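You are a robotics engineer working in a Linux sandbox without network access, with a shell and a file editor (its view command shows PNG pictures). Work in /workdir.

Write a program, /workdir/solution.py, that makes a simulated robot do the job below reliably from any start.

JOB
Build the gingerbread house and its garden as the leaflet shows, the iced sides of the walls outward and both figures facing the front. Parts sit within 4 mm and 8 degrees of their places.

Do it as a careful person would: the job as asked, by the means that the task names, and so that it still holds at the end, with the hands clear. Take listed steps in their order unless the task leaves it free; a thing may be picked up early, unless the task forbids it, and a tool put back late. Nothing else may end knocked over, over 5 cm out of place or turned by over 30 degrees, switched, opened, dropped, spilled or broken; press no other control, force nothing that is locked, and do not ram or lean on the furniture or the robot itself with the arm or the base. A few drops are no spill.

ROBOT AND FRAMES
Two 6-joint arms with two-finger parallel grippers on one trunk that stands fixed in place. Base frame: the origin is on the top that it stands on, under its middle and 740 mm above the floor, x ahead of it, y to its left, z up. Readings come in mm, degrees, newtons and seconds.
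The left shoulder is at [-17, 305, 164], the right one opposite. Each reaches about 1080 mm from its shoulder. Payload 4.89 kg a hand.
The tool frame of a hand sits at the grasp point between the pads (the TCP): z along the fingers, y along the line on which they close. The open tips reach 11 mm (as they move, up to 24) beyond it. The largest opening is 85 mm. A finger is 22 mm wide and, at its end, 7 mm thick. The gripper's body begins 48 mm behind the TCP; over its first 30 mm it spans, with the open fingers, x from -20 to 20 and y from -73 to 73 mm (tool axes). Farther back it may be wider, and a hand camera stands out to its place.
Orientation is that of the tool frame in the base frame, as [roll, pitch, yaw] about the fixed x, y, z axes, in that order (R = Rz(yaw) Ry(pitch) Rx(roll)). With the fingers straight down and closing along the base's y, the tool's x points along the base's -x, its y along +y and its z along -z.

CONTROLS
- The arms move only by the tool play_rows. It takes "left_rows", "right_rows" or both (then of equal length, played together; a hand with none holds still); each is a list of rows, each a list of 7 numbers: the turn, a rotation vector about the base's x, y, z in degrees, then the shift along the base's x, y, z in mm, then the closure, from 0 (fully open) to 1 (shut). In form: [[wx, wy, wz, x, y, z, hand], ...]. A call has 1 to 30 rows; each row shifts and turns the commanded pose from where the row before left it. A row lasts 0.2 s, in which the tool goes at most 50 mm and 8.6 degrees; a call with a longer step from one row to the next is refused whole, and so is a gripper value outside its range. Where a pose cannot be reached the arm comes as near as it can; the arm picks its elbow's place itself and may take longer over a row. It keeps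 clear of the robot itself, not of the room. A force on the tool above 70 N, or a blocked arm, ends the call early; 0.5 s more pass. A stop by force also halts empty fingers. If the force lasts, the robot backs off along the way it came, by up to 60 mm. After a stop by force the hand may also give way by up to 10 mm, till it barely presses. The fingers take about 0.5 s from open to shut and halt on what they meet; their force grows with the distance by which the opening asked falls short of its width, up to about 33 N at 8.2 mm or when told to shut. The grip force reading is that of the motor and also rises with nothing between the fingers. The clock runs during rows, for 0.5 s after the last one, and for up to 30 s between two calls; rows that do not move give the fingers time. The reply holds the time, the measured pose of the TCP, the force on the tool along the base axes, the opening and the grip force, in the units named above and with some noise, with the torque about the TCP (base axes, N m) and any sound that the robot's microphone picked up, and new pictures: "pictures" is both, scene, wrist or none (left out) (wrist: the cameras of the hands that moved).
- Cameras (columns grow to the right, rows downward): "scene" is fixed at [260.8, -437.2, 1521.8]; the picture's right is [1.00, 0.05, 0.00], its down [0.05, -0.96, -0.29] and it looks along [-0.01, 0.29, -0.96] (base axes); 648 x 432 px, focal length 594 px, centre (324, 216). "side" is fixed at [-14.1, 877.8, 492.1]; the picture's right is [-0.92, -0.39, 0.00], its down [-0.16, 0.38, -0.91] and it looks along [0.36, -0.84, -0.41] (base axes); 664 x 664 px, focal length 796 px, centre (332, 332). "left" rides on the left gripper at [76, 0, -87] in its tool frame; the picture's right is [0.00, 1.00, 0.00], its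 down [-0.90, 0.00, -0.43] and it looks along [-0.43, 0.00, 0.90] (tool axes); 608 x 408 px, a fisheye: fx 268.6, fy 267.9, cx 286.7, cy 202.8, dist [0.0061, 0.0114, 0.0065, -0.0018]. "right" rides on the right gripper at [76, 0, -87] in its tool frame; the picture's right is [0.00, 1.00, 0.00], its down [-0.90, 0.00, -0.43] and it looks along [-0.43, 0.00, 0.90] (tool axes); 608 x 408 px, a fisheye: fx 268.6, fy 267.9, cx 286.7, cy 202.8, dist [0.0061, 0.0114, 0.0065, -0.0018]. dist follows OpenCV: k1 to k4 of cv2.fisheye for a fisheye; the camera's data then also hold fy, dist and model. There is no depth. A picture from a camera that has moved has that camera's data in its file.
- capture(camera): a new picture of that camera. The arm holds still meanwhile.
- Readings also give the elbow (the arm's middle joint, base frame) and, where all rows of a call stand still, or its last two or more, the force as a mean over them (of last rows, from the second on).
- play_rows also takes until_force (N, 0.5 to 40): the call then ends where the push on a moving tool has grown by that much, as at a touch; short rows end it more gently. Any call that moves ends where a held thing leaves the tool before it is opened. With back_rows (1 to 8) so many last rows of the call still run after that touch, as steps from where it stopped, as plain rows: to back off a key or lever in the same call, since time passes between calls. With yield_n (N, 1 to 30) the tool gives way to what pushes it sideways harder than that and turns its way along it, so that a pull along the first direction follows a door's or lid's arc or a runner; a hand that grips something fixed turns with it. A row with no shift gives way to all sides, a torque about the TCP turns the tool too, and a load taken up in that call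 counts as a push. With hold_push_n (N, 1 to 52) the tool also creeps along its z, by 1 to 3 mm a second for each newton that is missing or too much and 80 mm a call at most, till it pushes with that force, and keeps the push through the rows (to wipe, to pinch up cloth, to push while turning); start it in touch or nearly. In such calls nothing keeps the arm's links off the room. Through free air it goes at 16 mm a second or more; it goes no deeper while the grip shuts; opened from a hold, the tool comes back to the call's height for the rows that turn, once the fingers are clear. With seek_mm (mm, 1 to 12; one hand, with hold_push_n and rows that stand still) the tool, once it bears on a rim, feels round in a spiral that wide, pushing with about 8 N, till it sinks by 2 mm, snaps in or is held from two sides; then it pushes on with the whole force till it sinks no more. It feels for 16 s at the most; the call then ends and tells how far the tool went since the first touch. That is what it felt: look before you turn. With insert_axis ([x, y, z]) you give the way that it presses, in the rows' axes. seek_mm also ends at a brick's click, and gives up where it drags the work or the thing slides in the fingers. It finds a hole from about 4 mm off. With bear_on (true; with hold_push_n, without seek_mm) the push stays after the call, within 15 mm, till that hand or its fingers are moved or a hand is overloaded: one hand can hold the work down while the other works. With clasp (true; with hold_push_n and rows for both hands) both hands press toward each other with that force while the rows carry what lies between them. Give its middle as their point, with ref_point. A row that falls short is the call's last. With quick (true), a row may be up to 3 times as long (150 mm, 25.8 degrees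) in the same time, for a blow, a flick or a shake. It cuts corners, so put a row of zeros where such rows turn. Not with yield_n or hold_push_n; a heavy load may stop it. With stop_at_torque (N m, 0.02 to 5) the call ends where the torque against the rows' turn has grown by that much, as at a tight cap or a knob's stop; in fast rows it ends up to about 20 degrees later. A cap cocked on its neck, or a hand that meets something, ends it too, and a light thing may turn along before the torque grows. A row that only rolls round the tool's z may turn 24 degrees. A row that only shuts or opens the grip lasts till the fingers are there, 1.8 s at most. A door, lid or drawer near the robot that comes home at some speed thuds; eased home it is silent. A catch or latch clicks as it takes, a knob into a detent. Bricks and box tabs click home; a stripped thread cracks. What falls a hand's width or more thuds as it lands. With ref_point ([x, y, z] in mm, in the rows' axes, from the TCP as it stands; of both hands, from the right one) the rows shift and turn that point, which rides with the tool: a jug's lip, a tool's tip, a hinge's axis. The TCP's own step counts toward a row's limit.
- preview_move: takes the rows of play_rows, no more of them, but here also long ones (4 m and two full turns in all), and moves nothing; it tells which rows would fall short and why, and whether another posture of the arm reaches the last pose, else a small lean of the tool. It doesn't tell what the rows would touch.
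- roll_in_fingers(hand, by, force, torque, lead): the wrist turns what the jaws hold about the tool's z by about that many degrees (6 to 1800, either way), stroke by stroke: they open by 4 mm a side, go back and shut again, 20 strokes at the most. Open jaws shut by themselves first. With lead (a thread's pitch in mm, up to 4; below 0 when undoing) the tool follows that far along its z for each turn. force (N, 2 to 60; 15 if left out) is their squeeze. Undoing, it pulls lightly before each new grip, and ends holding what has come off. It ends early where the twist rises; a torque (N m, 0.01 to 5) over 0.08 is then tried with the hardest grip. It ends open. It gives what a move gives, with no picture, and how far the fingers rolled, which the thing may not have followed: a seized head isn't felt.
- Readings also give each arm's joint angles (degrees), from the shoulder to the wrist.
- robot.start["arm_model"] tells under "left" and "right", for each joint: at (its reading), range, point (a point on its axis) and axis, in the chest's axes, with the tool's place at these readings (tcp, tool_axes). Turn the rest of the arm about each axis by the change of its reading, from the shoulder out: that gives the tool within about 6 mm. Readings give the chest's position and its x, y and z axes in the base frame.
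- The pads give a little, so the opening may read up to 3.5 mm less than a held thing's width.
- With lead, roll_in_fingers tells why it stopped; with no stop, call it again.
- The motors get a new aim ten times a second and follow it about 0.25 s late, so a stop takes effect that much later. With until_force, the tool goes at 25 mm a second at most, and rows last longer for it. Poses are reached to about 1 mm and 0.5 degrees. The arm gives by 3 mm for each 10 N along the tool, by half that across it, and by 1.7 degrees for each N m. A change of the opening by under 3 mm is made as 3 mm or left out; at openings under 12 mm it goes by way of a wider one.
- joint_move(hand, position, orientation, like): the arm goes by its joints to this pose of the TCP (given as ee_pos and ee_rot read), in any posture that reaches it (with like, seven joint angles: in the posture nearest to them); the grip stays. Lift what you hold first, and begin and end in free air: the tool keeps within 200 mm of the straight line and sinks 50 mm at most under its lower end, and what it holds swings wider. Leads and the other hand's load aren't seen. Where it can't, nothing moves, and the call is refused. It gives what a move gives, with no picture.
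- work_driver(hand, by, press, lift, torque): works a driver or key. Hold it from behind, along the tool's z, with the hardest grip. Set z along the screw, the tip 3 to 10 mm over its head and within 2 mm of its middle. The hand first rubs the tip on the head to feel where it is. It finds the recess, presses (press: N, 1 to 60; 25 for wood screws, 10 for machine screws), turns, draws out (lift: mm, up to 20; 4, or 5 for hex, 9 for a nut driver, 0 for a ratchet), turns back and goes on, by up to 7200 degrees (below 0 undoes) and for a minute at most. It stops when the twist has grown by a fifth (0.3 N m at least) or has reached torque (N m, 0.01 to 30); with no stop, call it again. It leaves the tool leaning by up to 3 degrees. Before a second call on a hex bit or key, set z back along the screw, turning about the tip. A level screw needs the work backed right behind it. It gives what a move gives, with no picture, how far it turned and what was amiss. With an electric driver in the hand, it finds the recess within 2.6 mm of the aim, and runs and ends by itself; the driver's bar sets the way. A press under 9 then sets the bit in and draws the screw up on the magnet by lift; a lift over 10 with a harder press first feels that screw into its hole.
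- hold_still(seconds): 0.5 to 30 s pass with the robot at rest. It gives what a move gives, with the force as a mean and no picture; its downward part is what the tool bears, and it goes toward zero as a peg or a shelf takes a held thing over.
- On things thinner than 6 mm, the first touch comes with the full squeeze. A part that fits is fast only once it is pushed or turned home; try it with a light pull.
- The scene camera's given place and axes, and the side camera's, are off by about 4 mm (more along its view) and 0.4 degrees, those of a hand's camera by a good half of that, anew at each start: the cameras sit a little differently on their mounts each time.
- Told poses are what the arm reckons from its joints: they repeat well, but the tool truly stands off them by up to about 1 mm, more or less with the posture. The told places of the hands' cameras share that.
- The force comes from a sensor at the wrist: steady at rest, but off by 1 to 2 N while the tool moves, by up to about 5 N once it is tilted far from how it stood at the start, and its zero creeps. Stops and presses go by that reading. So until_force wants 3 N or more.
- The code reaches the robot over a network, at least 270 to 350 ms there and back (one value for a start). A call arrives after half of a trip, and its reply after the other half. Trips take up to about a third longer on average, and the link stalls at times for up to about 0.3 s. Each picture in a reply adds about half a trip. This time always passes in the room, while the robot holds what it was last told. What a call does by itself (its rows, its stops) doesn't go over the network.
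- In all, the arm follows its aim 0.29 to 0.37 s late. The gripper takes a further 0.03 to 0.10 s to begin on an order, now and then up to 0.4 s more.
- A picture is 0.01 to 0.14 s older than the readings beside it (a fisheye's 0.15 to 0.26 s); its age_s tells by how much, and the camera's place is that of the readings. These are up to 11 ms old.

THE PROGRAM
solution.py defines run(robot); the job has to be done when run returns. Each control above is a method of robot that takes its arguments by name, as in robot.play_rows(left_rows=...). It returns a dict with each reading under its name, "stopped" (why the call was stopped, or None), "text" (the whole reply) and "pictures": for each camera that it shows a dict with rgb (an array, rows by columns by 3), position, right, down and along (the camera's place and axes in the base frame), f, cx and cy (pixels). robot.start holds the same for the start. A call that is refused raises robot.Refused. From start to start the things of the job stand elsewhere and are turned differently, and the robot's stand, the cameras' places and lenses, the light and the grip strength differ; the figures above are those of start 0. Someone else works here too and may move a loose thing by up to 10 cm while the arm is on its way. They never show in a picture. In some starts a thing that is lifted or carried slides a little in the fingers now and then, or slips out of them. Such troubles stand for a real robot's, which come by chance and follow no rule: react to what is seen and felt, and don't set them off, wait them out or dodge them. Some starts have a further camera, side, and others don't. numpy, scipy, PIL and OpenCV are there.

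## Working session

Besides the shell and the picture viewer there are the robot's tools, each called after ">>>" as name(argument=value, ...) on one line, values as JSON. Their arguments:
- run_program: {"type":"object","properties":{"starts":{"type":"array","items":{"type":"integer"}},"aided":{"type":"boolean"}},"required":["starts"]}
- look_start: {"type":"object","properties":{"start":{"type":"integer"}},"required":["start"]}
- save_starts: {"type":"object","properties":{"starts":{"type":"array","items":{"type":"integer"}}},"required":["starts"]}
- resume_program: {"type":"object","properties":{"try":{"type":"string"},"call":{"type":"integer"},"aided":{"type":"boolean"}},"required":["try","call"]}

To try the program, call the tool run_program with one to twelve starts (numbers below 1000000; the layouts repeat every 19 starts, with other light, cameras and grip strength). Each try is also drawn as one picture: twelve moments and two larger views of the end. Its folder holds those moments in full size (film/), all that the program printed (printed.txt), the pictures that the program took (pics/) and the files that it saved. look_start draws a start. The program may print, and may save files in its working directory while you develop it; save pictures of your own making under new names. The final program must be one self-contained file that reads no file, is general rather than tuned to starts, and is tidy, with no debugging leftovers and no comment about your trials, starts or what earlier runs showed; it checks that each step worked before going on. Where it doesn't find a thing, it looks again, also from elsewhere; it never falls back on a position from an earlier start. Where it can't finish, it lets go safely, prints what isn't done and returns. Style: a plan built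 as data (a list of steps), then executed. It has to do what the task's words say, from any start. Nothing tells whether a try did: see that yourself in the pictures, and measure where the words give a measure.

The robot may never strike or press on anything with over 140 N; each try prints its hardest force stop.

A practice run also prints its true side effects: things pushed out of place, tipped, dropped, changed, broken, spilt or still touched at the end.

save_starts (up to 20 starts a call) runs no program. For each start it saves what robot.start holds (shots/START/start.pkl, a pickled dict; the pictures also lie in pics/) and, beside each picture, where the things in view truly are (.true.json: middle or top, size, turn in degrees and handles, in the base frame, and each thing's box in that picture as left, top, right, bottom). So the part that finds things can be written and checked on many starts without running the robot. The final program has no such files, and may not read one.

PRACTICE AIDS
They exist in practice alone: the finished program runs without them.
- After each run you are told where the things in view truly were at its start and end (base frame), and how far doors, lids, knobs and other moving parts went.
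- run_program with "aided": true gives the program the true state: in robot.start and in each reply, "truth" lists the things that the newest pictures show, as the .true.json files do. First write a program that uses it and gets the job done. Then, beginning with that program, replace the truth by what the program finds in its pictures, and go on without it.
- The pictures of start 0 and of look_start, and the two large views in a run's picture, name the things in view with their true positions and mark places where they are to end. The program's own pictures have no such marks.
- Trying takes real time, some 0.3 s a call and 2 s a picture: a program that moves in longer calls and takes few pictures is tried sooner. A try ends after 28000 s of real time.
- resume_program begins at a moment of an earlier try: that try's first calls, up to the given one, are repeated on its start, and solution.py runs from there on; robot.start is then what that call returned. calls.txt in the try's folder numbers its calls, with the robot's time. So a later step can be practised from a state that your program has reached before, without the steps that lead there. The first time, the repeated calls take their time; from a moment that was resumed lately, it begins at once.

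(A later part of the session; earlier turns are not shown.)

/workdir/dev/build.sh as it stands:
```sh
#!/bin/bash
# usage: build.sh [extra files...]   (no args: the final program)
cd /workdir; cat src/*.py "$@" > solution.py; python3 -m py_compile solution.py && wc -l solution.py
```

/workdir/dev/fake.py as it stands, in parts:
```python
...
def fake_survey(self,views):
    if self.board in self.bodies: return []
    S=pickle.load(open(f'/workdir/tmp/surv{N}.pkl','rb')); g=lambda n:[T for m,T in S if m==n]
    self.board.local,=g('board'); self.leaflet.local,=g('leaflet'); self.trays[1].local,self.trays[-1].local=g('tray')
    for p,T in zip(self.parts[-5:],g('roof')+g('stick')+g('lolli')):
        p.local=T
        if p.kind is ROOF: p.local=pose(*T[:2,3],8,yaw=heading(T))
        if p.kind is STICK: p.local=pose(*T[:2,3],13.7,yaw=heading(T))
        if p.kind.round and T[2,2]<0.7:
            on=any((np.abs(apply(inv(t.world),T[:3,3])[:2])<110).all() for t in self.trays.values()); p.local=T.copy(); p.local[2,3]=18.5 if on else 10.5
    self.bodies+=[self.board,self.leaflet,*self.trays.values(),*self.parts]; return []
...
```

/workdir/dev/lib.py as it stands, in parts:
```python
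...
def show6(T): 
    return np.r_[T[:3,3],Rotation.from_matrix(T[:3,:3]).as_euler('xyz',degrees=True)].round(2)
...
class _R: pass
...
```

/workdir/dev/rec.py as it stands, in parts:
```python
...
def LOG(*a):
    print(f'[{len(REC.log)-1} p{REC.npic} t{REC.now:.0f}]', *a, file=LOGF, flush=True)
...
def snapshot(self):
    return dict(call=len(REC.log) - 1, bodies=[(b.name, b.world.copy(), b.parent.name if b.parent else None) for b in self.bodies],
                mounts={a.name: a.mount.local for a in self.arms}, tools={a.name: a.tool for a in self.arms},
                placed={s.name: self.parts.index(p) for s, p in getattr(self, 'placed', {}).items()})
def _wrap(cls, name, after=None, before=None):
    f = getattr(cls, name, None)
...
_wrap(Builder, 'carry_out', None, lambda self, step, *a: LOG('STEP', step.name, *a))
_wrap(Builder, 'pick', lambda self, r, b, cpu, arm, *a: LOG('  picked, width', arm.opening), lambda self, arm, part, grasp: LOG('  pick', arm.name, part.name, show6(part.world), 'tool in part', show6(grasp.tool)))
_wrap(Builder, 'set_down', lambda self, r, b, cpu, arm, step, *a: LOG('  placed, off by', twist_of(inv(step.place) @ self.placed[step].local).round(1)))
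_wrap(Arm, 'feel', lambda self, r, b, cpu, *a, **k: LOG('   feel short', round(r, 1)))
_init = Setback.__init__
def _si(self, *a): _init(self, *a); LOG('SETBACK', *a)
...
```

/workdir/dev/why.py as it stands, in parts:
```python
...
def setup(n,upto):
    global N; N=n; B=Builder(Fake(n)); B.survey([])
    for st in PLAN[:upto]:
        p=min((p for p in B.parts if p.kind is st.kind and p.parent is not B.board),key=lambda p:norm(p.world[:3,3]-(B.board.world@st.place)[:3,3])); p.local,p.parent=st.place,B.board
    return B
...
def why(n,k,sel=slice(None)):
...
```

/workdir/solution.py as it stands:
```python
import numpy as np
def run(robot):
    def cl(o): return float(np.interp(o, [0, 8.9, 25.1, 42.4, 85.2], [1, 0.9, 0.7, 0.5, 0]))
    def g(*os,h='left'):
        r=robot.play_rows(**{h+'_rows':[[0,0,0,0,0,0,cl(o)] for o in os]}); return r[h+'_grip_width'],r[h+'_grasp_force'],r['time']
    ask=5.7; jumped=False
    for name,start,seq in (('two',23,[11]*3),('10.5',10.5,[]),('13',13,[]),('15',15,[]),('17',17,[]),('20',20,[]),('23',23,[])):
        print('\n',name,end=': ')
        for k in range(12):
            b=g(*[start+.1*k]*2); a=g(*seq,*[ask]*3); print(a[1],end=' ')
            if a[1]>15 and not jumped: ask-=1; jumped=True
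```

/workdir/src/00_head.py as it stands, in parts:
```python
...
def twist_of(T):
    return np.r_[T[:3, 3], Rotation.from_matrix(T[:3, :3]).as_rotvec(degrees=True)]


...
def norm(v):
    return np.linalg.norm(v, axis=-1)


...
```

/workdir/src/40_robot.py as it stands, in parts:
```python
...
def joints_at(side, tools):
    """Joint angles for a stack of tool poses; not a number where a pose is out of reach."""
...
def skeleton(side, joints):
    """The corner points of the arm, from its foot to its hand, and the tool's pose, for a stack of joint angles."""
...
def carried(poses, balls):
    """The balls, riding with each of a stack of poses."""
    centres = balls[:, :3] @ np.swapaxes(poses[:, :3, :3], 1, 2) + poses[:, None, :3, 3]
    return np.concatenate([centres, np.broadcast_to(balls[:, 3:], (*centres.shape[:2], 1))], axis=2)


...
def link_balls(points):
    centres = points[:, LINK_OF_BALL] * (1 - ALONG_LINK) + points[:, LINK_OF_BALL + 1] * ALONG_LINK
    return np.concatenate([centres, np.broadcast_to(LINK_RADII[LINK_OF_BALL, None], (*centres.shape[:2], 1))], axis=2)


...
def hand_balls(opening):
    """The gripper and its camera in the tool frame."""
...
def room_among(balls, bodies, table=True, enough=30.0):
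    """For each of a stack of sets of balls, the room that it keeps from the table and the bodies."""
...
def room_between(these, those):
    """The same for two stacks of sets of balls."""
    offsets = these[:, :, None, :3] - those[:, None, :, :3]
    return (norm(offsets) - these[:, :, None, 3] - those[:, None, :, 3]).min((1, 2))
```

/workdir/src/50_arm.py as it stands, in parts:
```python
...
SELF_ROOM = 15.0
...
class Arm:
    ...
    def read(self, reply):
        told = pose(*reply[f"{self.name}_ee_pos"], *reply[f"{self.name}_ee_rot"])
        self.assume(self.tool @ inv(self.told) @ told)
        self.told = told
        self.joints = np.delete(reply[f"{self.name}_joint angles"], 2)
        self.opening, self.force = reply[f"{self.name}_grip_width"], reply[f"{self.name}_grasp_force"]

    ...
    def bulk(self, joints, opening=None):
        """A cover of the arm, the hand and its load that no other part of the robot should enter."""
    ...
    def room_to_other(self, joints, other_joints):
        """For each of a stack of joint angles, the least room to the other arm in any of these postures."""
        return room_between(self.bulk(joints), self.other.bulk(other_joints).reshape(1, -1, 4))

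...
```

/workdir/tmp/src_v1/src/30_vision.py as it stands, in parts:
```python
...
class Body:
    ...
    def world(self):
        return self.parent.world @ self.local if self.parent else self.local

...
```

```bash
cd /workdir && export OMP_NUM_THREADS=1; sed -i 's/on=any((np.abs(apply(inv(t.world),T\[:3,3\])\[:2\])<110).all() for t in self.trays.values());/on=T[2,3]>14;/' dev/fake.py; cat > dev/d2.py <<'EOF'
import sys; A=sys.argv[1:]; sys.argv=sys.argv[:1]; exec(open('/workdir/dev/why.py').read())
def parts_room(arm,T,op):
    q=joints_at(arm.side,T)
    if np.isnan(q).any(): return 'IK'
    points,tools=skeleton(arm.side,q); links=link_balls(points); bulk=arm.bulk(q,op); hands=bulk[:,np.count_nonzero(LINK_OF_BALL):]; wrist=np.concatenate([links[:,LINK_OF_BALL>6],hands],1)
    return q[0].round(), 'mast',room_between(bulk,MAST[None]).round(),'foot',room_between(bulk,arm.fixtures[None,-5:]).round(),'w-base',(room_between(wrist,links[:,LINK_OF_BALL<3])-SELF_ROOM).round(),'h-fore',(room_between(hands,links[:,LINK_OF_BALL==4])-SELF_ROOM).round(),'parks',np.array([arm.room_to_other(q,p)[0] for p in PARKS]).round()
B=setup(int(A[0]),15)
p=[p for p in B.parts if p.kind is FENCE][0]; print(show6(p.world))
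for arm in B.arms:
    for g in FENCE.grasps[:22]:
        T=p.world@g.tool; r=parts_room(arm,T,23)
        if r!='IK': print(arm.name,show6(g.tool)[3:].round(),(T[:3,0]).round(1),*r)
for n in range(19):
    B=setup(n,0); print(n,[show6(p.world)[[0,1,5]].round().tolist() for p in B.parts if p.kind is FENCE],end='; ')
EOF
timeout 300 python3 dev/d2.py 2; grep -n "def room" -A32 tmp/src_v1/50_arm.py | head -60
```

```text
[203.28 447.52   8.     0.    -0.   -93.  ]
left [180. -60.  -0.] [-0.  -0.5  0.9] [-85.   2. 148.  90.  89.   1.] mast [301.] foot [665.] w-base [-16.] h-fore [87.] parks [457. 526. 469.]
left [180. -48.  -0.] [-0.  -0.7  0.7] [-85. -12. 152.  92.  89.   1.] mast [271.] foot [665.] w-base [-42.] h-fore [87.] parks [351. 446. 367.]
left [180. -36.  -0.] [-0.  -0.8  0.6] [-85. -28. 156.  91.  89.   2.] mast [168.] foot [570.] w-base [-68.] h-fore [87.] parks [238. 333. 268.]
left [180. -24.  -0.] [-0.  -0.9  0.4] [-84. -46. 159.  88.  89.   3.] mast [70.] foot [436.] w-base [-94.] h-fore [88.] parks [143. 236. 183.]
left [180. -12.  -0.] [-0.1 -1.   0.2] [-82. -66. 161.  82.  89.   5.] mast [-8.] foot [307.] w-base [-118.] h-fore [88.] parks [119. 170. 188.]
right [180.   0. 180.] [ 0.1  1.  -0. ] [ 72.  64.  35.  99.  90. 165.] mast [22.] foot [-15.] w-base [374.] h-fore [96.] parks [-80.  -5.  -5.]
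right [180.   0.  -0.] [-0.1 -1.   0. ] [ 72.  64.  35.  99.  90. -15.] mast [22.] foot [-15.] w-base [358.] h-fore [74.] parks [-83.  -5.  -5.]
right [180. -12. 180.] [0.1 1.  0.2] [ 71.  56.  55. 122.  87. 164.] mast [36.] foot [-19.] w-base [363.] h-fore [101.] parks [-119.   -8.   -8.]
right [180.  12.   0.] [-0.1 -1.  -0.2] [ 71.  56.  55. 122.  87. -16.] mast [36.] foot [-19.] w-base [363.] h-fore [79.] parks [-119.   -8.   -8.]
right [180. -24. 180.] [0.  0.9 0.4] [ 70.  52.  69. 143.  83. 164.] mast [47.] foot [-20.] w-base [342.] h-fore [106.] parks [-102.  -27.   -7.]
right [180.  24.   0.] [-0.  -0.9 -0.4] [ 70.  52.  69. 143.  83. -16.] mast [47.] foot [-20.] w-base [342.] h-fore [85.] parks [-102.  -27.   -7.]
right [180. -36. 180.] [0.  0.8 0.6] [ 69.  51.  78. 164.  79. 165.] mast [54.] foot [-20.] w-base [314.] h-fore [111.] parks [-125.  -30.   -2.]
right [180.  36.   0.] [-0.  -0.8 -0.6] [ 69.  51.  78. 164.  79. -15.] mast [54.] foot [-20.] w-base [314.] h-fore [91.] parks [-125.  -30.   -2.]
right [180. -48. 180.] [0.  0.7 0.7] [ 68.  53.  84. 183.  76. 167.] mast [58.] foot [-19.] w-base [282.] h-fore [116.] parks [-112.  -20.    5.]
right [180.  48.   0.] [-0.  -0.7 -0.7] [ 68.  53.  84. 183.  76. -13.] mast [58.] foot [-19.] w-base [282.] h-fore [97.] parks [-112.  -20.    5.]
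right [180.  60.  -0.] [-0.  -0.5 -0.9] [ 67.  58.  86. 202.  73. -10.] mast [60.] foot [-16.] w-base [250.] h-fore [103.] parks [-82. -11.  15.]
0 [[218.0, 390.0, -92.0], [186.0, -299.0, -89.0]]; 1 [[198.0, 495.0, -92.0], [193.0, -204.0, -90.0]]; 2 [[203.0, 448.0, -93.0], [198.0, -253.0, -90.0]]; 3 [[245.0, 499.0, -90.0], [262.0, -210.0, -83.0]]; 4 [[190.0, 487.0, -88.0], [196.0, -204.0, -90.0]]; 5 [[244.0, 449.0, -90.0], [245.0, -253.0, -90.0]]; 6 [[196.0, 396.0, -89.0], [197.0, -302.0, -90.0]]; 7 [[237.0, 451.0, -93.0], [261.0, -256.0, -89.0]]; 8 [[194.0, 495.0, -90.0], [198.0, -213.0, -87.0]]; 9 [[186.0, 497.0, -89.0], [195.0, -203.0, -90.0]]; 10 [[242.0, 441.0, -88.0], [250.0, -255.0, -90.0]]; 11 [[233.0, 399.0, -88.0], [232.0, -305.0, -89.0]]; 12 [[262.0, 457.0, -95.0], [263.0, -246.0, -88.0]]; 13 [[247.0, 453.0, -93.0], [233.0, -243.0, -90.0]]; 14 [[198.0, 499.0, -90.0], [194.0, -204.0, -90.0]]; 15 [[224.0, 446.0, -87.0], [246.0, -252.0, -90.0]]; 16 [[233.0, 448.0, -92.0], [247.0, -253.0, -90.0]]; 17 [[260.0, 503.0, -93.0], [245.0, -202.0, -90.0]]; 18 [[265.0, 453.0, -91.0], [247.0, -251.0, -90.0]]; grep: tmp/src_v1/50_arm.py: No such file or directory
```

```bash
cd /workdir && ls -R tmp/src_v1 | head -20; grep -n "def room(" -B14 -A26 -r tmp/src_v1 -h | head -80; cat dev/p1.py; cat runs/011_start0/printed.txt | head -20
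```

```text
tmp/src_v1:
00_head.py
10_solid.py
20_kit.py
30_vision.py
src

tmp/src_v1/src:
00_head.py
10_solid.py
20_kit.py
25_plan.py
30_vision.py
35_search.py
40_robot.py
50_arm.py
60_scene.py
70_work.py
73-
74-    def balls(self):
75-        links = link_balls(skeleton(self.side, self.joints)[0])
76-        return np.concatenate([links[0], carried(self.tool[None], hand_balls(self.opening))[0]])
77-
78-    def bulk(self, joints, opening=None):
79-        """A cover of the arm, the hand and its load that no other part of the robot should enter."""
80-        points, tools = skeleton(self.side, joints)
81-        hand = hand_bulk(self.opening if opening is None else opening)
82-        if self.load:
83-            outline = self.load.shape.balls[::len(self.load.shape.balls) // 16 + 1] + [0, 0, 0, 14]
84-            hand = np.concatenate([hand, carried(self.load.local[None], outline)[0]])
85-        return np.concatenate([link_balls(points)[:, LINK_OF_BALL > 0] + [0, 0, 0, SELF_ROOM], carried(tools, hand)], axis=1)
86-
87:    def room(self, joints, opening, ignore=(), alone=False, with_load=True):
88-        """The room that the arm keeps from everything, for a stack of joint angles."""
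89-        joints = np.reshape(joints, (-1, 6))
90-        room, valid = np.full(len(joints), -np.inf), ~np.isnan(joints).any(1)
91-        if not valid.any():
92-            return room
93-        points, tools = skeleton(self.side, joints[valid])
94-        links, bulk, hand = link_balls(points), self.bulk(joints[valid], opening), hand_balls(opening)
95-        if self.load and with_load:
96-            hand = np.concatenate([hand, carried(self.load.local[None], self.load.shape.balls)[0]])
97-        balls = np.concatenate([links[:, LINK_OF_BALL > 2], carried(tools, hand)], axis=1)
98-        bodies = [body for body in self.obstacles if body is not self.load and body not in ignore]
99-        hands = bulk[:, np.count_nonzero(LINK_OF_BALL):]
100-        wrist = np.concatenate([links[:, LINK_OF_BALL > 6], hands], axis=1)
101-        others = self.other.bulk(joints_at(-self.side, self.other.rest) if alone else self.other.joints)
102-        room[valid] = np.min([room_among(balls, bodies), room_between(bulk, MAST[None]), room_between(bulk, others),
103-                              room_between(wrist, links[:, LINK_OF_BALL < 3]) - SELF_ROOM,
104-                              room_between(hands, links[:, LINK_OF_BALL == 4]) - SELF_ROOM], axis=0)
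105-        return room
106-
107-    def play(self, tools, **options):
108-        """Takes the tool through these poses, one a row. Returns why it was stopped, if it was."""
109-        tools = np.concatenate([self.tool[None], tools])
110-        turns = Rotation.from_matrix(tools[1:, :3, :3] @ np.swapaxes(tools[:-1, :3, :3], 1, 2)).as_rotvec(degrees=True)
111-        rows = np.c_[turns, np.diff(tools[:, :3, 3], axis=0), np.full(len(turns), self.closure)].tolist()
112-        for first in range(0, len(rows), 30):
113-            reply = self.robot.play_rows(**{f"{self.name}_rows": rows[first:first + 30]}, **options)
exec(open('/workdir/dev/lib.py').read())
rb=_R(); rb.start=pickle.load(open('/workdir/shots/0/start.pkl','rb')); L,R=Arm(rb,'left',[]),Arm(rb,'right',[]); L.other,R.other=R,L; L.opening=R.opening=25
print(joints_at(1,L.rest))
pts=[(x,y) for x in range(130,300,25) for y in range(220,600,35) if norm(np.array([x,y])-SHOULDER[:2])<260]
yaws=range(0,360,30)
T=np.array([[pose(x,y,42,yaw=a)@FINGERS_DOWN for a in yaws] for x,y in pts]).reshape(-1,4,4)
ok=np.ones(len(T),bool); Q=[joints_at(-1,raised(T,h)) for h in (0,90)]
for q in Q: ok&=~np.isnan(q[:,0])
bulk=[R.bulk(np.nan_to_num(q)) for q in Q]
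for b in bulk: ok&=room_between(b,MAST[None])>0
res=[]
for s,l,e in itertools.product(range(-150,120,20),(-50,-25,0),(60,90,120)):
    q=np.array([s,l,e,l+e,90,0.]); P,Tt=skeleton(1,q)
    if Tt[0,2,3]<330 or room_between(L.bulk(q),MAST[None])[0]<20: continue
    r=np.min([room_between(b,L.bulk(q)) for b in bulk],axis=0); good=((r>3)&ok).reshape(len(pts),-1)
    res.append((good.any(1).sum(),good.sum(),q,Tt[0,:3,3].round(),P[0,3].round(),good))
res.sort(key=lambda r:-r[1])
for r in res[:14]: print(*r[:5])
q=joints_at(1,L.rest)[0]; r=np.min([room_between(b,L.bulk(q)) for b in bulk],axis=0); rest=((r>3)&ok).reshape(len(pts),-1)
own=np.min([L.room(joints_at(1,raised(T,h)),25,alone=True) for h in (0,90)],axis=0).reshape(len(pts),-1)>1
anyp=np.any([r[5] for r in res],axis=0)
for x in range(280,120,-25):
    print(x,' '.join('%2d/%2d/%2d'%(own[pts.index((x,y))].sum(),res[0][5][pts.index((x,y))].sum(),anyp[pts.index((x,y))].sum()) if (x,y) in pts else '   -    ' for y in range(570,200,-35)))

 two: 25.8 5.8 5.6 5.0 5.9 5.8 5.7 5.8 6.1 5.9 5.6 6.1 
 10.5: 5.8 5.7 5.4 6.5 6.3 5.8 5.9 5.3 5.4 5.6 5.9 5.4 
 13: 5.8 5.4 6.1 5.9 5.9 6.1 6.1 5.6 5.8 5.3 5.4 5.8 
 15: 5.7 5.8 5.4 5.8 6.3 6.6 5.4 5.9 5.6 5.7 5.8 5.7 
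 17: 6.2 5.7 6.1 6.3 6.3 5.6 5.8 5.8 6.2 5.6 5.8 5.5 
 20: 5.9 5.5 5.5 5.4 6.2 5.8 5.0 5.4 5.2 5.5 5.9 5.3 
 23: 6.1 5.9 5.8 6.0 5.6 5.5 6.0 5.7 5.9 6.0 6.2 6.5 
```

```bash
cd /workdir && cat dev/prev0.py; head -c 3000 runs/006_start0/printed.txt; ls runs/006_start0
```

```text
def run(robot):
    obstacles = [Body('fog', Shape([block((100, 800), (-700, 700), (0, 275), ROOM)]), np.eye(4))]
    L, R = Arm(robot, 'left', obstacles), Arm(robot, 'right', obstacles)
    L.other, R.other = R, L
    for a in (L, R):
        a.move(shifted(a.tool, max(380 - a.tool[2, 3], 0) * UP))
    R.travel(R.rest); L.travel(pose(330, 330, 400) @ FINGERS_DOWN)
    rng = np.random.default_rng(int(robot.start['left_ee_pos'][0] * 10)); out = []
    for series in (0, 1):
        if series: R.travel(pose(300, -20, 330) @ FINGERS_DOWN)
        n = 0
        while n < (500, 250)[series]:
            p = rng.uniform([80, -420, 20], [420, 620, 300]) if not series else rng.uniform([150, -200, 200], [450, 250, 480])
            T = pose(*p, yaw=rng.uniform(0, 360)) @ pose(pitch=rng.uniform(0, 75)) @ pose(yaw=rng.uniform(0, 360)) @ FINGERS_DOWN
            q = joints_at(1, T)[0]
            if np.isnan(q[0]): continue
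            if series and not -70 < room_between(L.bulk(q), R.bulk(R.joints))[0] < 70: continue
            tools = skeleton(1, np.linspace(L.joints, q, 9))[1]
            turns = Rotation.from_matrix(tools[1:, :3, :3] @ np.swapaxes(tools[:-1, :3, :3], 1, 2)).as_rotvec(degrees=True)
            rows = np.c_[turns, np.diff(tools[:, :3, 3], axis=0), np.zeros(8)].tolist()
            try: r = robot._r.preview_move(left_rows=rows)
            except robot.Refused as e: r = {'text': 'refused ' + str(e)}
            out.append((series, q, L.joints, R.joints, r)); n += 1
    pickle.dump(out, open('prev.pkl', 'wb'))
wall 127 cpu 2 {'play_rows': (5, 5)}
calls.txt
film
film.png
pics
prev.pkl
printed.txt
rec.pkl
solution.py
```

```bash
cd /workdir && export OMP_NUM_THREADS=1; cat > dev/d3.py <<'EOF'
exec(open('/workdir/dev/lib.py').read())
out=pickle.load(open('/workdir/runs/006_start0/prev.pkl','rb'))
import re
C=collections.Counter(re.sub(r'-?[\d.]+','N',r['text'])[:230] for *_,r in out)
for k,v in C.most_common(8): print(v,k.replace('\n',' | '))
rb=_R(); rb.start=pickle.load(open('/workdir/shots/0/start.pkl','rb')); L,R=Arm(rb,'left',[]),Arm(rb,'right',[]); L.other,R.other=R,L
rows=[]
for series,q,q0,qr,r in out:
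    qs=np.linspace(q0,q,25); points,tools=skeleton(1,qs); links=link_balls(points); bulk=L.bulk(qs,85); hands=bulk[:,np.count_nonzero(LINK_OF_BALL):]; wrist=np.concatenate([links[:,LINK_OF_BALL>6],hands],1)
    v=[room_between(bulk,MAST[None]).min(),room_between(bulk,L.fixtures[None,-5:]).min(),(room_between(wrist,links[:,LINK_OF_BALL<3])-SELF_ROOM).min(),(room_between(hands,links[:,LINK_OF_BALL==4])-SELF_ROOM).min(),room_between(bulk,R.bulk(qr,85)).min(),room_among(np.concatenate([links[:,LINK_OF_BALL>1],carried(tools,hand_balls(85))],1),[]).min()]
    rows.append((*v,'short' not in r['text'].split('\n')[0] or 'no row' in r['text'].lower() or 'none' in r['text'].lower(),r['text']))
for k,name in enumerate(('mast','foot','w-base','h-fore','other')):
    sel=[(r[k],r[6]) for r in rows if r[k]==min(r[:5]) and r[k]<25 and r[5]>0 and sorted(r[:5])[1]>0]
    print(name,' '.join(f'{v:.0f}{"+" if ok else "x"}' for v,ok in sorted(sel) if v>-75))
EOF
python3 dev/d3.py
```

```text
499 every row is in reach
57 left hand would fall short: row N (row N: the arm would meet the other arm; short by N mm and N degrees; no clear posture reaches the last pose from here; it does with the tool turned by [N, N, N] degrees about the base axes)
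30 left hand would fall short: row N (row N: the arm would meet the other arm; short by N mm and N degrees; no clear posture reaches the last pose from here)
28 left hand would fall short: row N, N (row N: the arm would meet the other arm; short by N mm and N degrees; no clear posture reaches the last pose from here)
23 left hand would fall short: row N, N (row N: the arm would meet the other arm; short by N mm and N degrees; no clear posture reaches the last pose from here; it does with the tool turned by [N, N, N] degrees about the base axes)
19 left hand would fall short: row N (row N: the arm would meet the robot's body; short by N mm and N degrees; no clear posture reaches the last pose from here; it does with the tool turned by [N, N, N] degrees about the base axes)
18 left hand would fall short: row N, N, N (row N: the arm would meet the other arm; short by N mm and N degrees; no clear posture reaches the last pose from here; it does with the tool turned by [N, N, N] degrees about the base axes
12 left hand would fall short: row N, N, N, N (row N: the arm would meet the other arm; short by N mm and N degrees; no clear posture reaches the last pose from here; it does with the tool turned by [N, N, N] degrees about the base a
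mast -69x -46x -46x -24x -24x -24+ -18x -8+ -3+ -1+ -0+ 7+ 9+ 11+ 15+ 19+ 25+ 25+
foot 
w-base -69x -65x -64x -55x -52x -51x -50x -50x -48x -46x -42x -42x -41x -37x -35x -32x -31x -30x -28x -26x -26x -23+ -21+ -20x -17x -12x -12x 1+ 4+ 5x 9+ 10+ 11+ 12+ 12+ 13+ 16+ 16+ 22+ 22+ 23+ 24+
h-fore -51+ -46+ -24x -17+ -14+ -12x -8+ -2+ 1+ 4x 5+ 5x 7+ 8+ 9+ 11+ 11+ 13+ 13+ 13+ 14+ 15+ 15+ 15+ 18+ 21+ 21+ 22+ 22+ 23+ 24+ 25+
other -75x -75x -75x -75x -73x -72x -72x -72x -71x -71x -70x -69x -69x -69x -68x -67x -66x -65x -65x -64x -64x -64+ -64x -63x -63+ -62x -62x -62x -61x -61x -60x -60x -59x -59x -58+ -58x -58+ -57+ -57x -56x -56x -56x -56x -56x -55x -55+ -55x -53x -52x -52x -52x -52x -50x -49x -49x -49+ -48x -47+ -47+ -46x -46x -45+ -45x -45+ -45x -45x -44x -44x -44+ -44x -43x -41x -40+ -40+ -40+ -39x -39x -38x -38x -37x -37x -36x -36+ -35+ -35+ -34x -33+ -31+ -31+ -30+ -30+ -29+ -28+ -28+ -27+ -27+ -27+ -27+ -26+ -25+ -25+ -24+ -23+ -23+ -22x -22+ -22+ -21+ -20+ -20x -20+ -19+ -19+ -19+ -19+ -18+ -17+ -16+ -16+ -16x -16+ -15+ -15+ -15x -15+ -14+ -14x -12+ -12+ -11+ -10+ -9+ -9x -9+ -7+ -5+ -4+ -3+ -3+ -3+ -3+ -3+ -2x -2+ -1+ -1+ -0+ -0+ -0x 0+ 0+ 2+ 2+ 3+ 4+ 5+ 5+ 5+ 6+ 6+ 7+ 7+ 8+ 8+ 9+ 9+ 9+ 10+ 11+ 11+ 12+ 14+ 14+ 14+ 14+ 15+ 16+ 16+ 17+ 18+ 19+ 20+ 22+ 24+ 24+ 25+ 25+
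```

```bash
cd /workdir && export OMP_NUM_THREADS=1; python3 - <<'EOF'
p='dev/rec.py'; s=open(p).read()
s=s.replace(""",
                placed={s.name: self.parts.index(p) for s, p in getattr(self, 'placed', {}).items()})""",")")
a=s.index("_wrap(Builder, 'pick'"); b=s.index("_init = Setback")
s=s[:a]+'''_wrap(Builder, 'pick', None, lambda self, arm, part, goal: LOG('  pick', arm.name, part.name, show6(part.world), 'tool in part', show6(inv(part.world) @ goal)))
def _d1(self, r, part, cpu, arm, step):
    off = min((twist_of(inv(step.place @ t) @ part.local) for t in part.shape.symmetries), key=lambda w: norm(w[3:]))
    LOG('  placed', step.name, 'off by', off.round(1))
_wrap(Builder, 'set_down', _d1, lambda self, arm, step: arm.load)
_wrap(Arm, 'grip', lambda self, r, b, cpu, opening: opening < 22 and LOG('   grip', round(opening, 2), '->', self.opening, self.force))
def _c1(self, r, b, cpu, arm, views, doubt):
    LOG('   held', 'doubt' if doubt else '', twist_of(arm.load.local @ inv(b)).round(1), 'w', arm.opening, arm.force, 'on board', show6(inv(self.board.world) @ arm.load.world), f'cpu {cpu:.1f}')
_wrap(Builder, 'check_load', _c1, lambda self, arm, *a: arm.load.local)
'''+s[b:]
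open(p,'w').write(s)
EOF
dev/build.sh dev/rec.py
```

```text
1800 solution.py
```

>>> run_program(starts=[3,11,12,17], aided=true)

```text
start 3: the program ran to its end; ended at 2078 s after 656 calls; force stops 0; side effects: none; picture: runs/012_start3/film.png
truly, at the start (base frame, mm): iced house board middle [303.0, 153.0, 13.0], turned -91.0 degrees; gingerbread gable middle [397.0, 393.0, 60.0], turned -90.0 degrees; gingerbread gable middle [400.0, -83.0, 60.0], turned -83.0 degrees; gingerbread wall middle [351.0, 371.0, 36.0], turned -90.0 degrees; gingerbread wall middle [351.0, -67.0, 36.0], turned -83.0 degrees; forked tree half middle [351.0, 455.0, 38.0], turned -90.0 degrees; forked tree half middle [361.0, -150.0, 38.0], turned -83.0 degrees; pointed tree half middle [397.0, 505.0, 46.0], turned -90.0 degrees; pointed tree half middle [413.0, -195.0, 46.0], turned -83.0 degrees; gingerbread man middle [351.0, 517.0, 40.0], turned -90.0 degrees; snowman biscuit middle [369.0, -212.0, 41.0], turned -83.0 degrees; biscuit fence middle [247.0, 501.0, 26.0], turned -90.0 degrees; biscuit fence middle [263.0, -208.0, 26.0], turned -83.0 degrees; gingerbread roof panel middle [243.0, 389.0, 20.0], turned -90.0 degrees; lollipop middle [187.0, 481.0, 18.0], turned 80.0 degrees; gingerbread roof panel middle [246.0, -98.0, 20.0], turned -83.0 degrees
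truly, at the end (base frame, mm): iced house board middle [303.0, 153.0, 13.0], turned -91.0 degrees; gingerbread gable middle [388.0, 151.0, 64.0], turned 89.0 degrees; gingerbread gable middle [291.0, 154.0, 64.0], turned -91.0 degrees; gingerbread wall middle [341.0, 199.0, 40.0], turned 179.0 degrees; gingerbread wall middle [339.0, 106.0, 40.0], turned -1.0 degrees; forked tree half middle [357.0, 261.0, 42.0], turned 180.0 degrees; forked tree half middle [361.0, -151.0, 38.0], turned -83.0 degrees; pointed tree half middle [397.0, 505.0, 46.0], turned -90.0 degrees; pointed tree half middle [413.0, -195.0, 46.0], turned -83.0 degrees; gingerbread man middle [351.0, 517.0, 40.0], turned -90.0 degrees; snowman biscuit middle [369.0, -212.0, 41.0], turned -83.0 degrees; biscuit fence middle [247.0, 501.0, 26.0], turned -90.0 degrees; biscuit fence middle [263.0, -208.0, 26.0], turned -83.0 degrees; gingerbread roof panel middle [339.0, 116.0, 100.0], turned -1.0 degrees; lollipop middle [187.0, 481.0, 18.0], turned 80.0 degrees; gingerbread roof panel middle [340.0, 189.0, 100.0], turned 179.0 degrees
right roof panel: the fingers did not get hold of the roof panel
right roof panel: the fingers did not get hold of the roof panel
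right forked tree half: the left arm did not arrive (it fell short)
candy stick: there is no way to bring a candy stick to its place
candy stick: the right arm cannot make way
candy stick: there is no way to bring a candy stick to its place
candy stick: there is no way to bring a candy stick to its place
candy stick: there is no way to bring a candy stick to its place
Not done: candy stick, right forked tree half, left pointed tree half, right pointed tree half, gingerbread man, snowman, orange lollipop, purple lollipop, left fence, right fence

start 11: the program ran to its end; ended at 2185 s after 771 calls; force stops 0; side effects: none; picture: runs/012_start11/film.png
truly, at the start (base frame, mm): iced house board middle [294.0, 51.0, 13.0], turned -92.0 degrees; gingerbread gable middle [388.0, 297.0, 60.0], turned -89.0 degrees; gingerbread gable middle [380.0, -194.0, 60.0], turned -89.0 degrees; gingerbread wall middle [343.0, 274.0, 36.0], turned -89.0 degrees; gingerbread wall middle [334.0, -172.0, 36.0], turned -89.0 degrees; forked tree half middle [340.0, 358.0, 38.0], turned -89.0 degrees; forked tree half middle [335.0, -256.0, 38.0], turned -89.0 degrees; pointed tree half middle [385.0, 409.0, 46.0], turned -89.0 degrees; pointed tree half middle [382.0, -306.0, 46.0], turned -89.0 degrees; gingerbread man middle [339.0, 420.0, 40.0], turned -89.0 degrees; snowman biscuit middle [336.0, -318.0, 41.0], turned -89.0 degrees; biscuit fence middle [235.0, 401.0, 26.0], turned -89.0 degrees; biscuit fence middle [232.0, -304.0, 26.0], turned -89.0 degrees; gingerbread roof panel middle [234.0, 289.0, 20.0], turned -89.0 degrees; lollipop middle [287.0, 410.0, 37.0], turned -89.0 degrees; gingerbread roof panel middle [226.0, -192.0, 20.0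], turned -89.0 degrees
truly, at the end (base frame, mm): iced house board middle [294.0, 51.0, 13.0], turned -92.0 degrees; gingerbread gable middle [379.0, 47.0, 64.0], turned 88.0 degrees; gingerbread gable middle [281.0, 51.0, 64.0], turned -92.0 degrees; gingerbread wall middle [333.0, 96.0, 40.0], turned 178.0 degrees; gingerbread wall middle [329.0, 2.0, 40.0], turned -2.0 degrees; forked tree half middle [351.0, 156.0, 42.0], turned -2.0 degrees; forked tree half middle [342.0, -59.0, 42.0], turned 178.0 degrees; pointed tree half middle [351.0, 156.0, 50.0], turned -93.0 degrees; pointed tree half middle [342.0, -59.0, 50.0], turned 87.0 degrees; gingerbread man middle [238.0, 87.0, 44.0], turned -92.0 degrees; snowman biscuit middle [234.0, 13.0, 45.0], turned -92.0 degrees; biscuit fence middle [235.0, 401.0, 26.0], turned -88.0 degrees; biscuit fence middle [232.0, -304.0, 26.0], turned -89.0 degrees; gingerbread roof panel middle [328.0, 12.0, 100.0], turned -2.0 degrees; lollipop middle [267.0, 159.0, 41.0], turned 41.0 degrees; gingerbread roof panel middle [332.0, 85.0, 100.0], turned -2.0 degrees
left roof panel: the left arm did not arrive (it fell short)
left roof panel: the roof panel has slipped out of the fingers
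left roof panel: the roof panel has slipped out of the fingers
left roof panel: the roof panel does not go into its place
left roof panel: the roof panel has slipped out of the fingers
purple lollipop: the purple lollipop has slipped out of the fingers
purple lollipop: the right arm cannot make way
purple lollipop: there is no way to bring a purple lollipop to its place
purple lollipop: there is no way to bring a purple lollipop to its place
purple lollipop: there is no way to bring a purple lollipop to its place
purple lollipop: there is no way to bring a purple lollipop to its place
Not done: purple lollipop, left fence, right fence

start 12: the program ran to its end; ended at 696 s after 266 calls; force stops 0; side effects: gb stick is still touched; picture: runs/012_start12/film.png
truly, at the start (base frame, mm): iced house board middle [309.0, 102.0, 13.0], turned -91.0 degrees; gingerbread gable middle [403.0, 336.0, 60.0], turned -95.0 degrees; gingerbread gable middle [410.0, -136.0, 60.0], turned -88.0 degrees; gingerbread wall middle [355.0, 318.0, 36.0], turned -95.0 degrees; gingerbread wall middle [363.0, -115.0, 36.0], turned -88.0 degrees; forked tree half middle [362.0, 402.0, 38.0], turned -95.0 degrees; forked tree half middle [366.0, -199.0, 38.0], turned -88.0 degrees; pointed tree half middle [412.0, 448.0, 46.0], turned -95.0 degrees; pointed tree half middle [413.0, -247.0, 46.0], turned -88.0 degrees; gingerbread man middle [367.0, 463.0, 40.0], turned -95.0 degrees; snowman biscuit middle [367.0, -261.0, 41.0], turned -88.0 degrees; biscuit fence middle [262.0, 456.0, 26.0], turned -95.0 degrees; biscuit fence middle [263.0, -247.0, 26.0], turned -88.0 degrees; gingerbread roof panel middle [222.0, 330.0, 20.0], turned -21.0 degrees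; lollipop middle [223.0, 451.0, 18.0], turned 124.0 degrees; gingerbread roof panel middle [256.0, -136.0, 20.0], turned -88.0 degrees
truly, at the end (base frame, mm): iced house board middle [250.0, 99.0, 13.0], turned -93.0 degrees; gingerbread gable middle [334.0, 95.0, 64.0], turned 88.0 degrees; gingerbread gable middle [237.0, 100.0, 64.0], turned -92.0 degrees; gingerbread wall middle [288.0, 143.0, 40.0], turned 176.0 degrees; gingerbread wall middle [284.0, 50.0, 40.0], turned -3.0 degrees; forked tree half middle [362.0, 402.0, 38.0], turned -94.0 degrees; forked tree half middle [367.0, -199.0, 38.0], turned -89.0 degrees; pointed tree half middle [412.0, 448.0, 46.0], turned -94.0 degrees; pointed tree half middle [413.0, -248.0, 46.0], turned -89.0 degrees; gingerbread man middle [367.0, 464.0, 40.0], turned -94.0 degrees; snowman biscuit middle [368.0, -261.0, 41.0], turned -89.0 degrees; biscuit fence middle [262.0, 455.0, 26.0], turned -94.0 degrees; biscuit fence middle [264.0, -247.0, 26.0], turned -89.0 degrees; gingerbread roof panel middle [284.0, 61.0, 100.0], turned 177.0 degrees; lollipop middle [224.0, 451.0, 19.0], turned 125.0 degrees; gingerbread roof panel middle [287.0, 134.0, 100.0], turned -3.0 degrees
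back gable: the board is not where it was
candy stick: the candy stick does not sit in the fingers as it did
candy stick: the candy stick does not sit in the fingers as it did
candy stick: there is no place to put the candy stick down
candy stick: the candy stick does not sit in the fingers as it did
candy stick: the candy stick does not sit in the fingers as it did
candy stick: there is no place to put the candy stick down
Stopped: there is no place to put the candy stick down
Not done: candy stick, left forked tree half, right forked tree half, left pointed tree half, right pointed tree half, gingerbread man, snowman, orange lollipop, purple lollipop, left fence, right fence

start 17: the program ran to its end; ended at 1318 s after 531 calls; force stops 0; side effects: none; picture: runs/012_start17/film.png
truly, at the start (base frame, mm): iced house board middle [305.0, 150.0, 13.0], turned -92.0 degrees; gingerbread gable middle [405.0, 389.0, 60.0], turned -93.0 degrees; gingerbread gable middle [397.0, -93.0, 60.0], turned -90.0 degrees; gingerbread wall middle [358.0, 369.0, 36.0], turned -93.0 degrees; gingerbread wall middle [351.0, -71.0, 36.0], turned -90.0 degrees; forked tree half middle [362.0, 453.0, 38.0], turned -93.0 degrees; forked tree half middle [351.0, -155.0, 38.0], turned -90.0 degrees; pointed tree half middle [411.0, 500.0, 46.0], turned -93.0 degrees; pointed tree half middle [397.0, -205.0, 46.0], turned -90.0 degrees; gingerbread man middle [365.0, 515.0, 40.0], turned -93.0 degrees; snowman biscuit middle [351.0, -217.0, 41.0], turned -90.0 degrees; biscuit fence middle [261.0, 504.0, 26.0], turned -93.0 degrees; biscuit fence middle [247.0, -201.0, 26.0], turned -90.0 degrees; gingerbread roof panel middle [251.0, 392.0, 20.0],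 turned -93.0 degrees; lollipop middle [153.0, 510.0, 7.0], turned -148.0 degrees; gingerbread roof panel middle [243.0, -89.0, 20.0], turned -90.0 degrees
truly, at the end (base frame, mm): iced house board middle [305.0, 150.0, 13.0], turned -92.0 degrees; gingerbread gable middle [390.0, 147.0, 64.0], turned 88.0 degrees; gingerbread gable middle [293.0, 151.0, 64.0], turned -92.0 degrees; gingerbread wall middle [342.0, 195.0, 40.0], turned 178.0 degrees; gingerbread wall middle [340.0, 102.0, 40.0], turned -2.0 degrees; forked tree half middle [361.0, 256.0, 42.0], turned -2.0 degrees; forked tree half middle [354.0, 40.0, 42.0], turned -2.0 degrees; pointed tree half middle [361.0, 256.0, 50.0], turned -91.0 degrees; pointed tree half middle [354.0, 41.0, 50.0], turned 88.0 degrees; gingerbread man middle [358.0, 369.0, 40.0], turned -93.0 degrees; snowman biscuit middle [351.0, -217.0, 41.0], turned -90.0 degrees; biscuit fence middle [261.0, 504.0, 26.0], turned -93.0 degrees; biscuit fence middle [247.0, -201.0, 26.0], turned -90.0 degrees; gingerbread roof panel middle [340.0, 112.0, 100.0], turned -2.0 degrees; lollipop middle [153.0, 510.0, 7.0], turned -148.0 degrees; gingerbread roof panel middle [343.0, 185.0, 100.0], turned -2.0 degrees
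gingerbread man: the gingerbread man does not go into its place
gingerbread man: the gingerbread man does not go into its place
gingerbread man: the gingerbread man does not sit in the fingers as it did
gingerbread man: the gingerbread man does not sit in the fingers as it did
gingerbread man: the gingerbread man does not sit in the fingers as it did
gingerbread man: the gingerbread man does not sit in the fingers as it did
Not done: gingerbread man, snowman, orange lollipop, purple lollipop, left fence, right fence
```

```bash
cd /workdir; cut -c1-210 runs/012_start3/log.txt | grep -v "^\S* \S* \S*        " | sed -n '3,75p'
```

```text
[32 p10 t112] STEP back gable 0
[32 p10 t112]   pick left gable [397.3 393.6   8.4   0.   -0.1 -90.1] tool in part [   0.   -0.  102. -180.    0. -180.]
[35 p11 t125]    fit 1 tray 0.65/522 [ 1.  -0.1 -0.  -0.  -0.   0.1]; gable 0.78/92 [ 0.2  0.4 -0.1  0.1  0.   0.1] cpu 0.1
[37 p12 t128]    fit 2 tray 0.65/1105 [-0.1 -0.  -0.   0.  -0.   0. ]; gable 0.76/189 [-0.6  0.1 -0.3 -0.   0.4  0.2] cpu 0.2
[39 p12 t134]    felt [0.6, 0.7, 1.0]
[40 p12 t136]    grip 6.4 -> 6.7 0.8
[41 p12 t138]    grip 13.0 -> 12.9 0.1
[42 p12 t140]    grip 6.4 -> 6.7 1.7
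[43 p12 t141]    grip 13.0 -> 12.9 0.1
[44 p12 t143]    grip 6.35 -> 6.7 2.8
[45 p12 t145]    grip 13.0 -> 12.6 0.0
[46 p12 t147]    grip 6.35 -> 6.7 3.2
[53 p14 t171]    fit 2 board 0.90/2431 [-0.2  0.   0.1 -0.   0.   0. ]; gable 0.81/212 [ 0.4 -0.  -0.5 -0.  -0.1 -0.1] cpu 0.6
[53 p14 t171]    held doubt [-0.8  0.3 -0.3  0.3 -0.   1.3] w 6.7 3.6 on board [ -0.4  85.3  49.9  -0.4  -0.1 178.9] cpu 1.2
[54 p14 t175]    felt [0.8, 0.9, 0.8]
[56 p16 t175]    fit 2 board 0.90/2322 [ 0.1  0.   0.  -0.   0.   0. ]; gable 0.82/212 [-0.2  0.  -0.1  0.   0.  -0. ] cpu 0.6
[56 p16 t175]    held  [ 0.1  0.   0.1 -0.   0.   0. ] w 6.7 3.5 on board [  0.1  84.3  27.9  -0.1   0.4 180. ] cpu 0.6
[57 p16 t180]    felt [0.7, 0.8, 2.1]
[59 p18 t180]    fit 2 board 0.88/2261 [-0.  0.  0. -0.  0. -0.]; gable 0.84/186 [-0.1  0.  -0.1 -0.1  0.1 -0.1] cpu 0.5
[59 p18 t180]    held  [-0.   0.3  0.1  0.1  0.1  0.1] w 6.7 3.7 on board [  0.2  84.7  12.1  -0.1  -0.1 179.8] cpu 0.5
[60 p18 t183]    grip 16.0 -> 15.5 0.0
[63 p20 t186]    fit 2 board 0.91/2312 [ 0.1 -0.  -0.  -0.  -0.   0. ]; gable 0.77/214 [-0.5 -0.2 -0.4  0.   0.4 -0.4] cpu 0.5
[63 p20 t186]   placed back gable off by [-0.5 -0.2 -0.4  0.   0.4 -0.4]
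[63 p20 t186] STEP front gable 0
[63 p20 t186]   pick left gable [399.6 -83.7   8.3   0.    0.1 -83.2] tool in part [   0.    0.  102. -180.    0. -180.]
[66 p21 t196]    fit 1 tray 0.73/490 [-0.3  0.3 -0.  -0.   0.   0.1]; gable 0.86/91 [ 0.5  0.1 -0.  -0.2  0.2 -0.1] cpu 0.1
[68 p22 t199]    fit 2 tray 0.74/1036 [-0.3  0.1  0.   0.   0.   0. ]; gable 0.83/192 [ 0.   0.1 -0.   0.1  0.1 -0.1] cpu 0.2
[70 p22 t205]    felt [0.3, 0.5, 1.1]
[71 p22 t207]    grip 6.4 -> 6.7 3.9
[79 p24 t232]    fit 2 board 0.88/2467 [ 0.2  0.   0.   0.  -0.  -0. ]; gable 0.70/259 [-0.7 -0.1 -0.2  0.  -0.  -0. ]; gable 0.56/424  cpu 0.6
[79 p24 t232]    held doubt [ 1.   0.9  0.5  0.8 -0.8 -0.4] w 6.7 4.1 on board [  0.2 -13.7  49.   -0.8  -0.6   0.7] cpu 1.3
[80 p24 t237]    felt [0.6, 0.4, 0.3]
[82 p26 t237]    fit 2 board 0.87/2340 [-0.1 -0.   0.   0.  -0.   0. ]; gable 0.69/246 [ 0.3  0.  -0.2  0.   0.2 -0. ]; gable 0.53/438  cpu 0.6
[82 p26 t237]    held  [-0.6 -0.1  0.2 -0.   0.2  0. ] w 6.7 3.3 on board [  0.4 -12.8  27.6  -0.4   0.3  -0.1] cpu 0.6
[83 p26 t241]    felt [1.0, 0.6, 1.1]
[85 p28 t241]    fit 2 board 0.86/2339 [ 0.  0.  0.  0. -0. -0.]; gable 0.69/214 [ 0.2 -0.  -0.3  0.   0.2  0.1]; gable 0.52/453  cpu 0.6
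[85 p28 t241]    held  [-0.6 -0.   0.2  0.   0.2 -0.1] w 6.7 3.9 on board [ -0.2 -12.5  11.5  -0.    0.3   0. ] cpu 0.7
[86 p28 t245]    grip 16.0 -> 15.5 0.0
[89 p30 t247]    fit 2 board 0.90/2375 [-0. -0. -0.  0. -0.  0.]; gable 0.64/253 [-0.6 -0.6 -1.2  0.  -0.1 -0.4]; gable 0.56/416  cpu 0.6
[89 p30 t247]   placed front gable off by [-0.6 -0.6 -1.2  0.  -0.1 -0.4]
[89 p30 t247] STEP left wall 0
[89 p30 t247]   pick left wall [351.1 371.    8.4   0.   -0.1 -90. ] tool in part [  0.  -0.  60. 180.   0.  -0.]
[92 p31 t259]    fit 1 tray 0.76/480 [-0.4 -0.   0.  -0.  -0.  -0.1]; wall 0.79/100 [ 0.5 -0.3 -0.   0.1  0.1 -0.2] cpu 0.1
[94 p32 t262]    fit 2 tray 0.76/982 [ 0.1 -0.1 -0.  -0.  -0.   0. ]; wall 0.85/236 [-1.5 -0.6  0.1 -0.8  0.7  0.4] cpu 0.2
[96 p32 t268]    felt [0.4, -0.2, 1.1]
[97 p32 t270]    grip 6.4 -> 6.7 3.7
[103 p34 t291]    fit 2 board 0.84/1922 [-0.3 -0.1  0.   0.   0.  -0. ]; wall 0.73/179 [-0.6 -0.  -0.4  0.   0.2  0. ] cpu 0.5
[103 p34 t291]    held doubt [ 0.6  0.7 -0.3  0.4  0.3 -0.9] w 6.7 3.8 on board [-27.6  34.9 137.6   0.4  -0.6 -64.4] cpu 0.9
[104 p34 t295]    felt [1.0, 0.5, 0.8]
[106 p36 t295]    fit 2 board 0.85/1842 [ 0.  -0.2  0.   0.   0.   0. ]; wall 0.71/187 [-0.   0.  -0.1  0.  -0.   0. ]; gable 0.73/196 ; gable 0.47/339  cpu 0.6
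[106 p36 t295]    held  [-0.1  0.   0.1  0.   0.  -0. ] w 6.7 3.7 on board [-28.9  36.3 114.9  -0.1   0.1 -64.9] cpu 0.6
[107 p36 t303]    felt [0.6, -0.1, 0.9]
[109 p38 t303]    fit 2 board 0.84/1842 [-0.   0.2  0.  -0.  -0.  -0. ]; wall 0.67/119 [ 0.6 -0.  -0.4  0.1 -1.  -0.1]; gable 0.70/194 ; gable 0.54/549  cpu 0.7
[109 p38 t303]    held  [-0.4  0.1  0.4  0.1  1.   0.1] w 6.7 4.1 on board [-28.3  35.6  25.3  -0.   -0.8 -65. ] cpu 0.7
[110 p38 t308]    felt [0.7, 0.3, 0.5]
[112 p40 t308]    fit 2 board 0.80/1971 [ 0.2  0.   0.  -0.  -0.   0. ]; wall 0.53/123 [-0.  -0.  -0.5  0.1  0.4 -0.1]; gable 0.68/161 ; gable 0.51/538  cpu 0.8
[112 p40 t308]    held  [ 0.4  0.1  0.5  0.1 -0.5  0.1] w 6.7 3.8 on board [-45.9  35.7  25.    0.5   0.4 -89.9] cpu 0.8
[113 p40 t313]    felt [0.4, 0.1, 1.2]
[115 p42 t313]    fit 2 board 0.79/1805 [-0.1  0.1 -0.  -0.  -0.  -0. ]; wall 0.66/96 [-1.4 -0.   0.4 -0.  -0.3 -0. ]; gable 0.72/149 ; gable 0.46/612  cpu 0.7
[115 p42 t313]    held  [-1.7  0.  -0.4  0.   0.3  0. ] w 6.7 3.5 on board [-46.8  37.9  12.4  -0.2  -0.  -90.5] cpu 0.7
[116 p42 t316]    grip 16.0 -> 15.5 0.1
[119 p44 t319]    fit 2 board 0.82/2057 [-0.1 -0.2 -0.   0.   0.   0. ]; wall 0.75/147 [-1.7 -0.1 -0.1 -0.2  0.1 -1.5]; gable 0.72/175 ; gable 0.55/475  cpu 0.7
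[119 p44 t319]   placed left wall off by [-1.7 -0.1 -0.1 -0.2  0.1 -1.5]
[119 p44 t319] STEP right wall 0
[119 p44 t319]   pick left wall [351.6 -66.6   8.3   0.    0.1 -83.1] tool in part [  0.   0.  60. 180.   0.  -0.]
[123 p45 t335]    fit 1 tray 0.61/573 [ 0.7 -0.4 -0.  -0.   0.  -0.1]; wall 0.75/89 [ 0.5  0.1 -0.   0.1  0.   0.6] cpu 0.1
[125 p46 t338]    fit 2 tray 0.62/1190 [-0.4 -0.2 -0.  -0.   0.   0. ]; wall 0.73/227 [ 0.2 -0.4  0.1 -0.4 -0.1 -0.4] cpu 0.3
[127 p46 t344]    felt [0.8, 0.4, 1.2]
[128 p46 t346]    grip 6.4 -> 7.0 0.1
[129 p46 t347]    grip 13.0 -> 13.3 0.1
[130 p46 t349]    grip 6.4 -> 6.7 1.1
[131 p46 t351]    grip 13.0 -> 12.9 0.1
[132 p46 t352]    grip 6.35 -> 6.7 2.2
```

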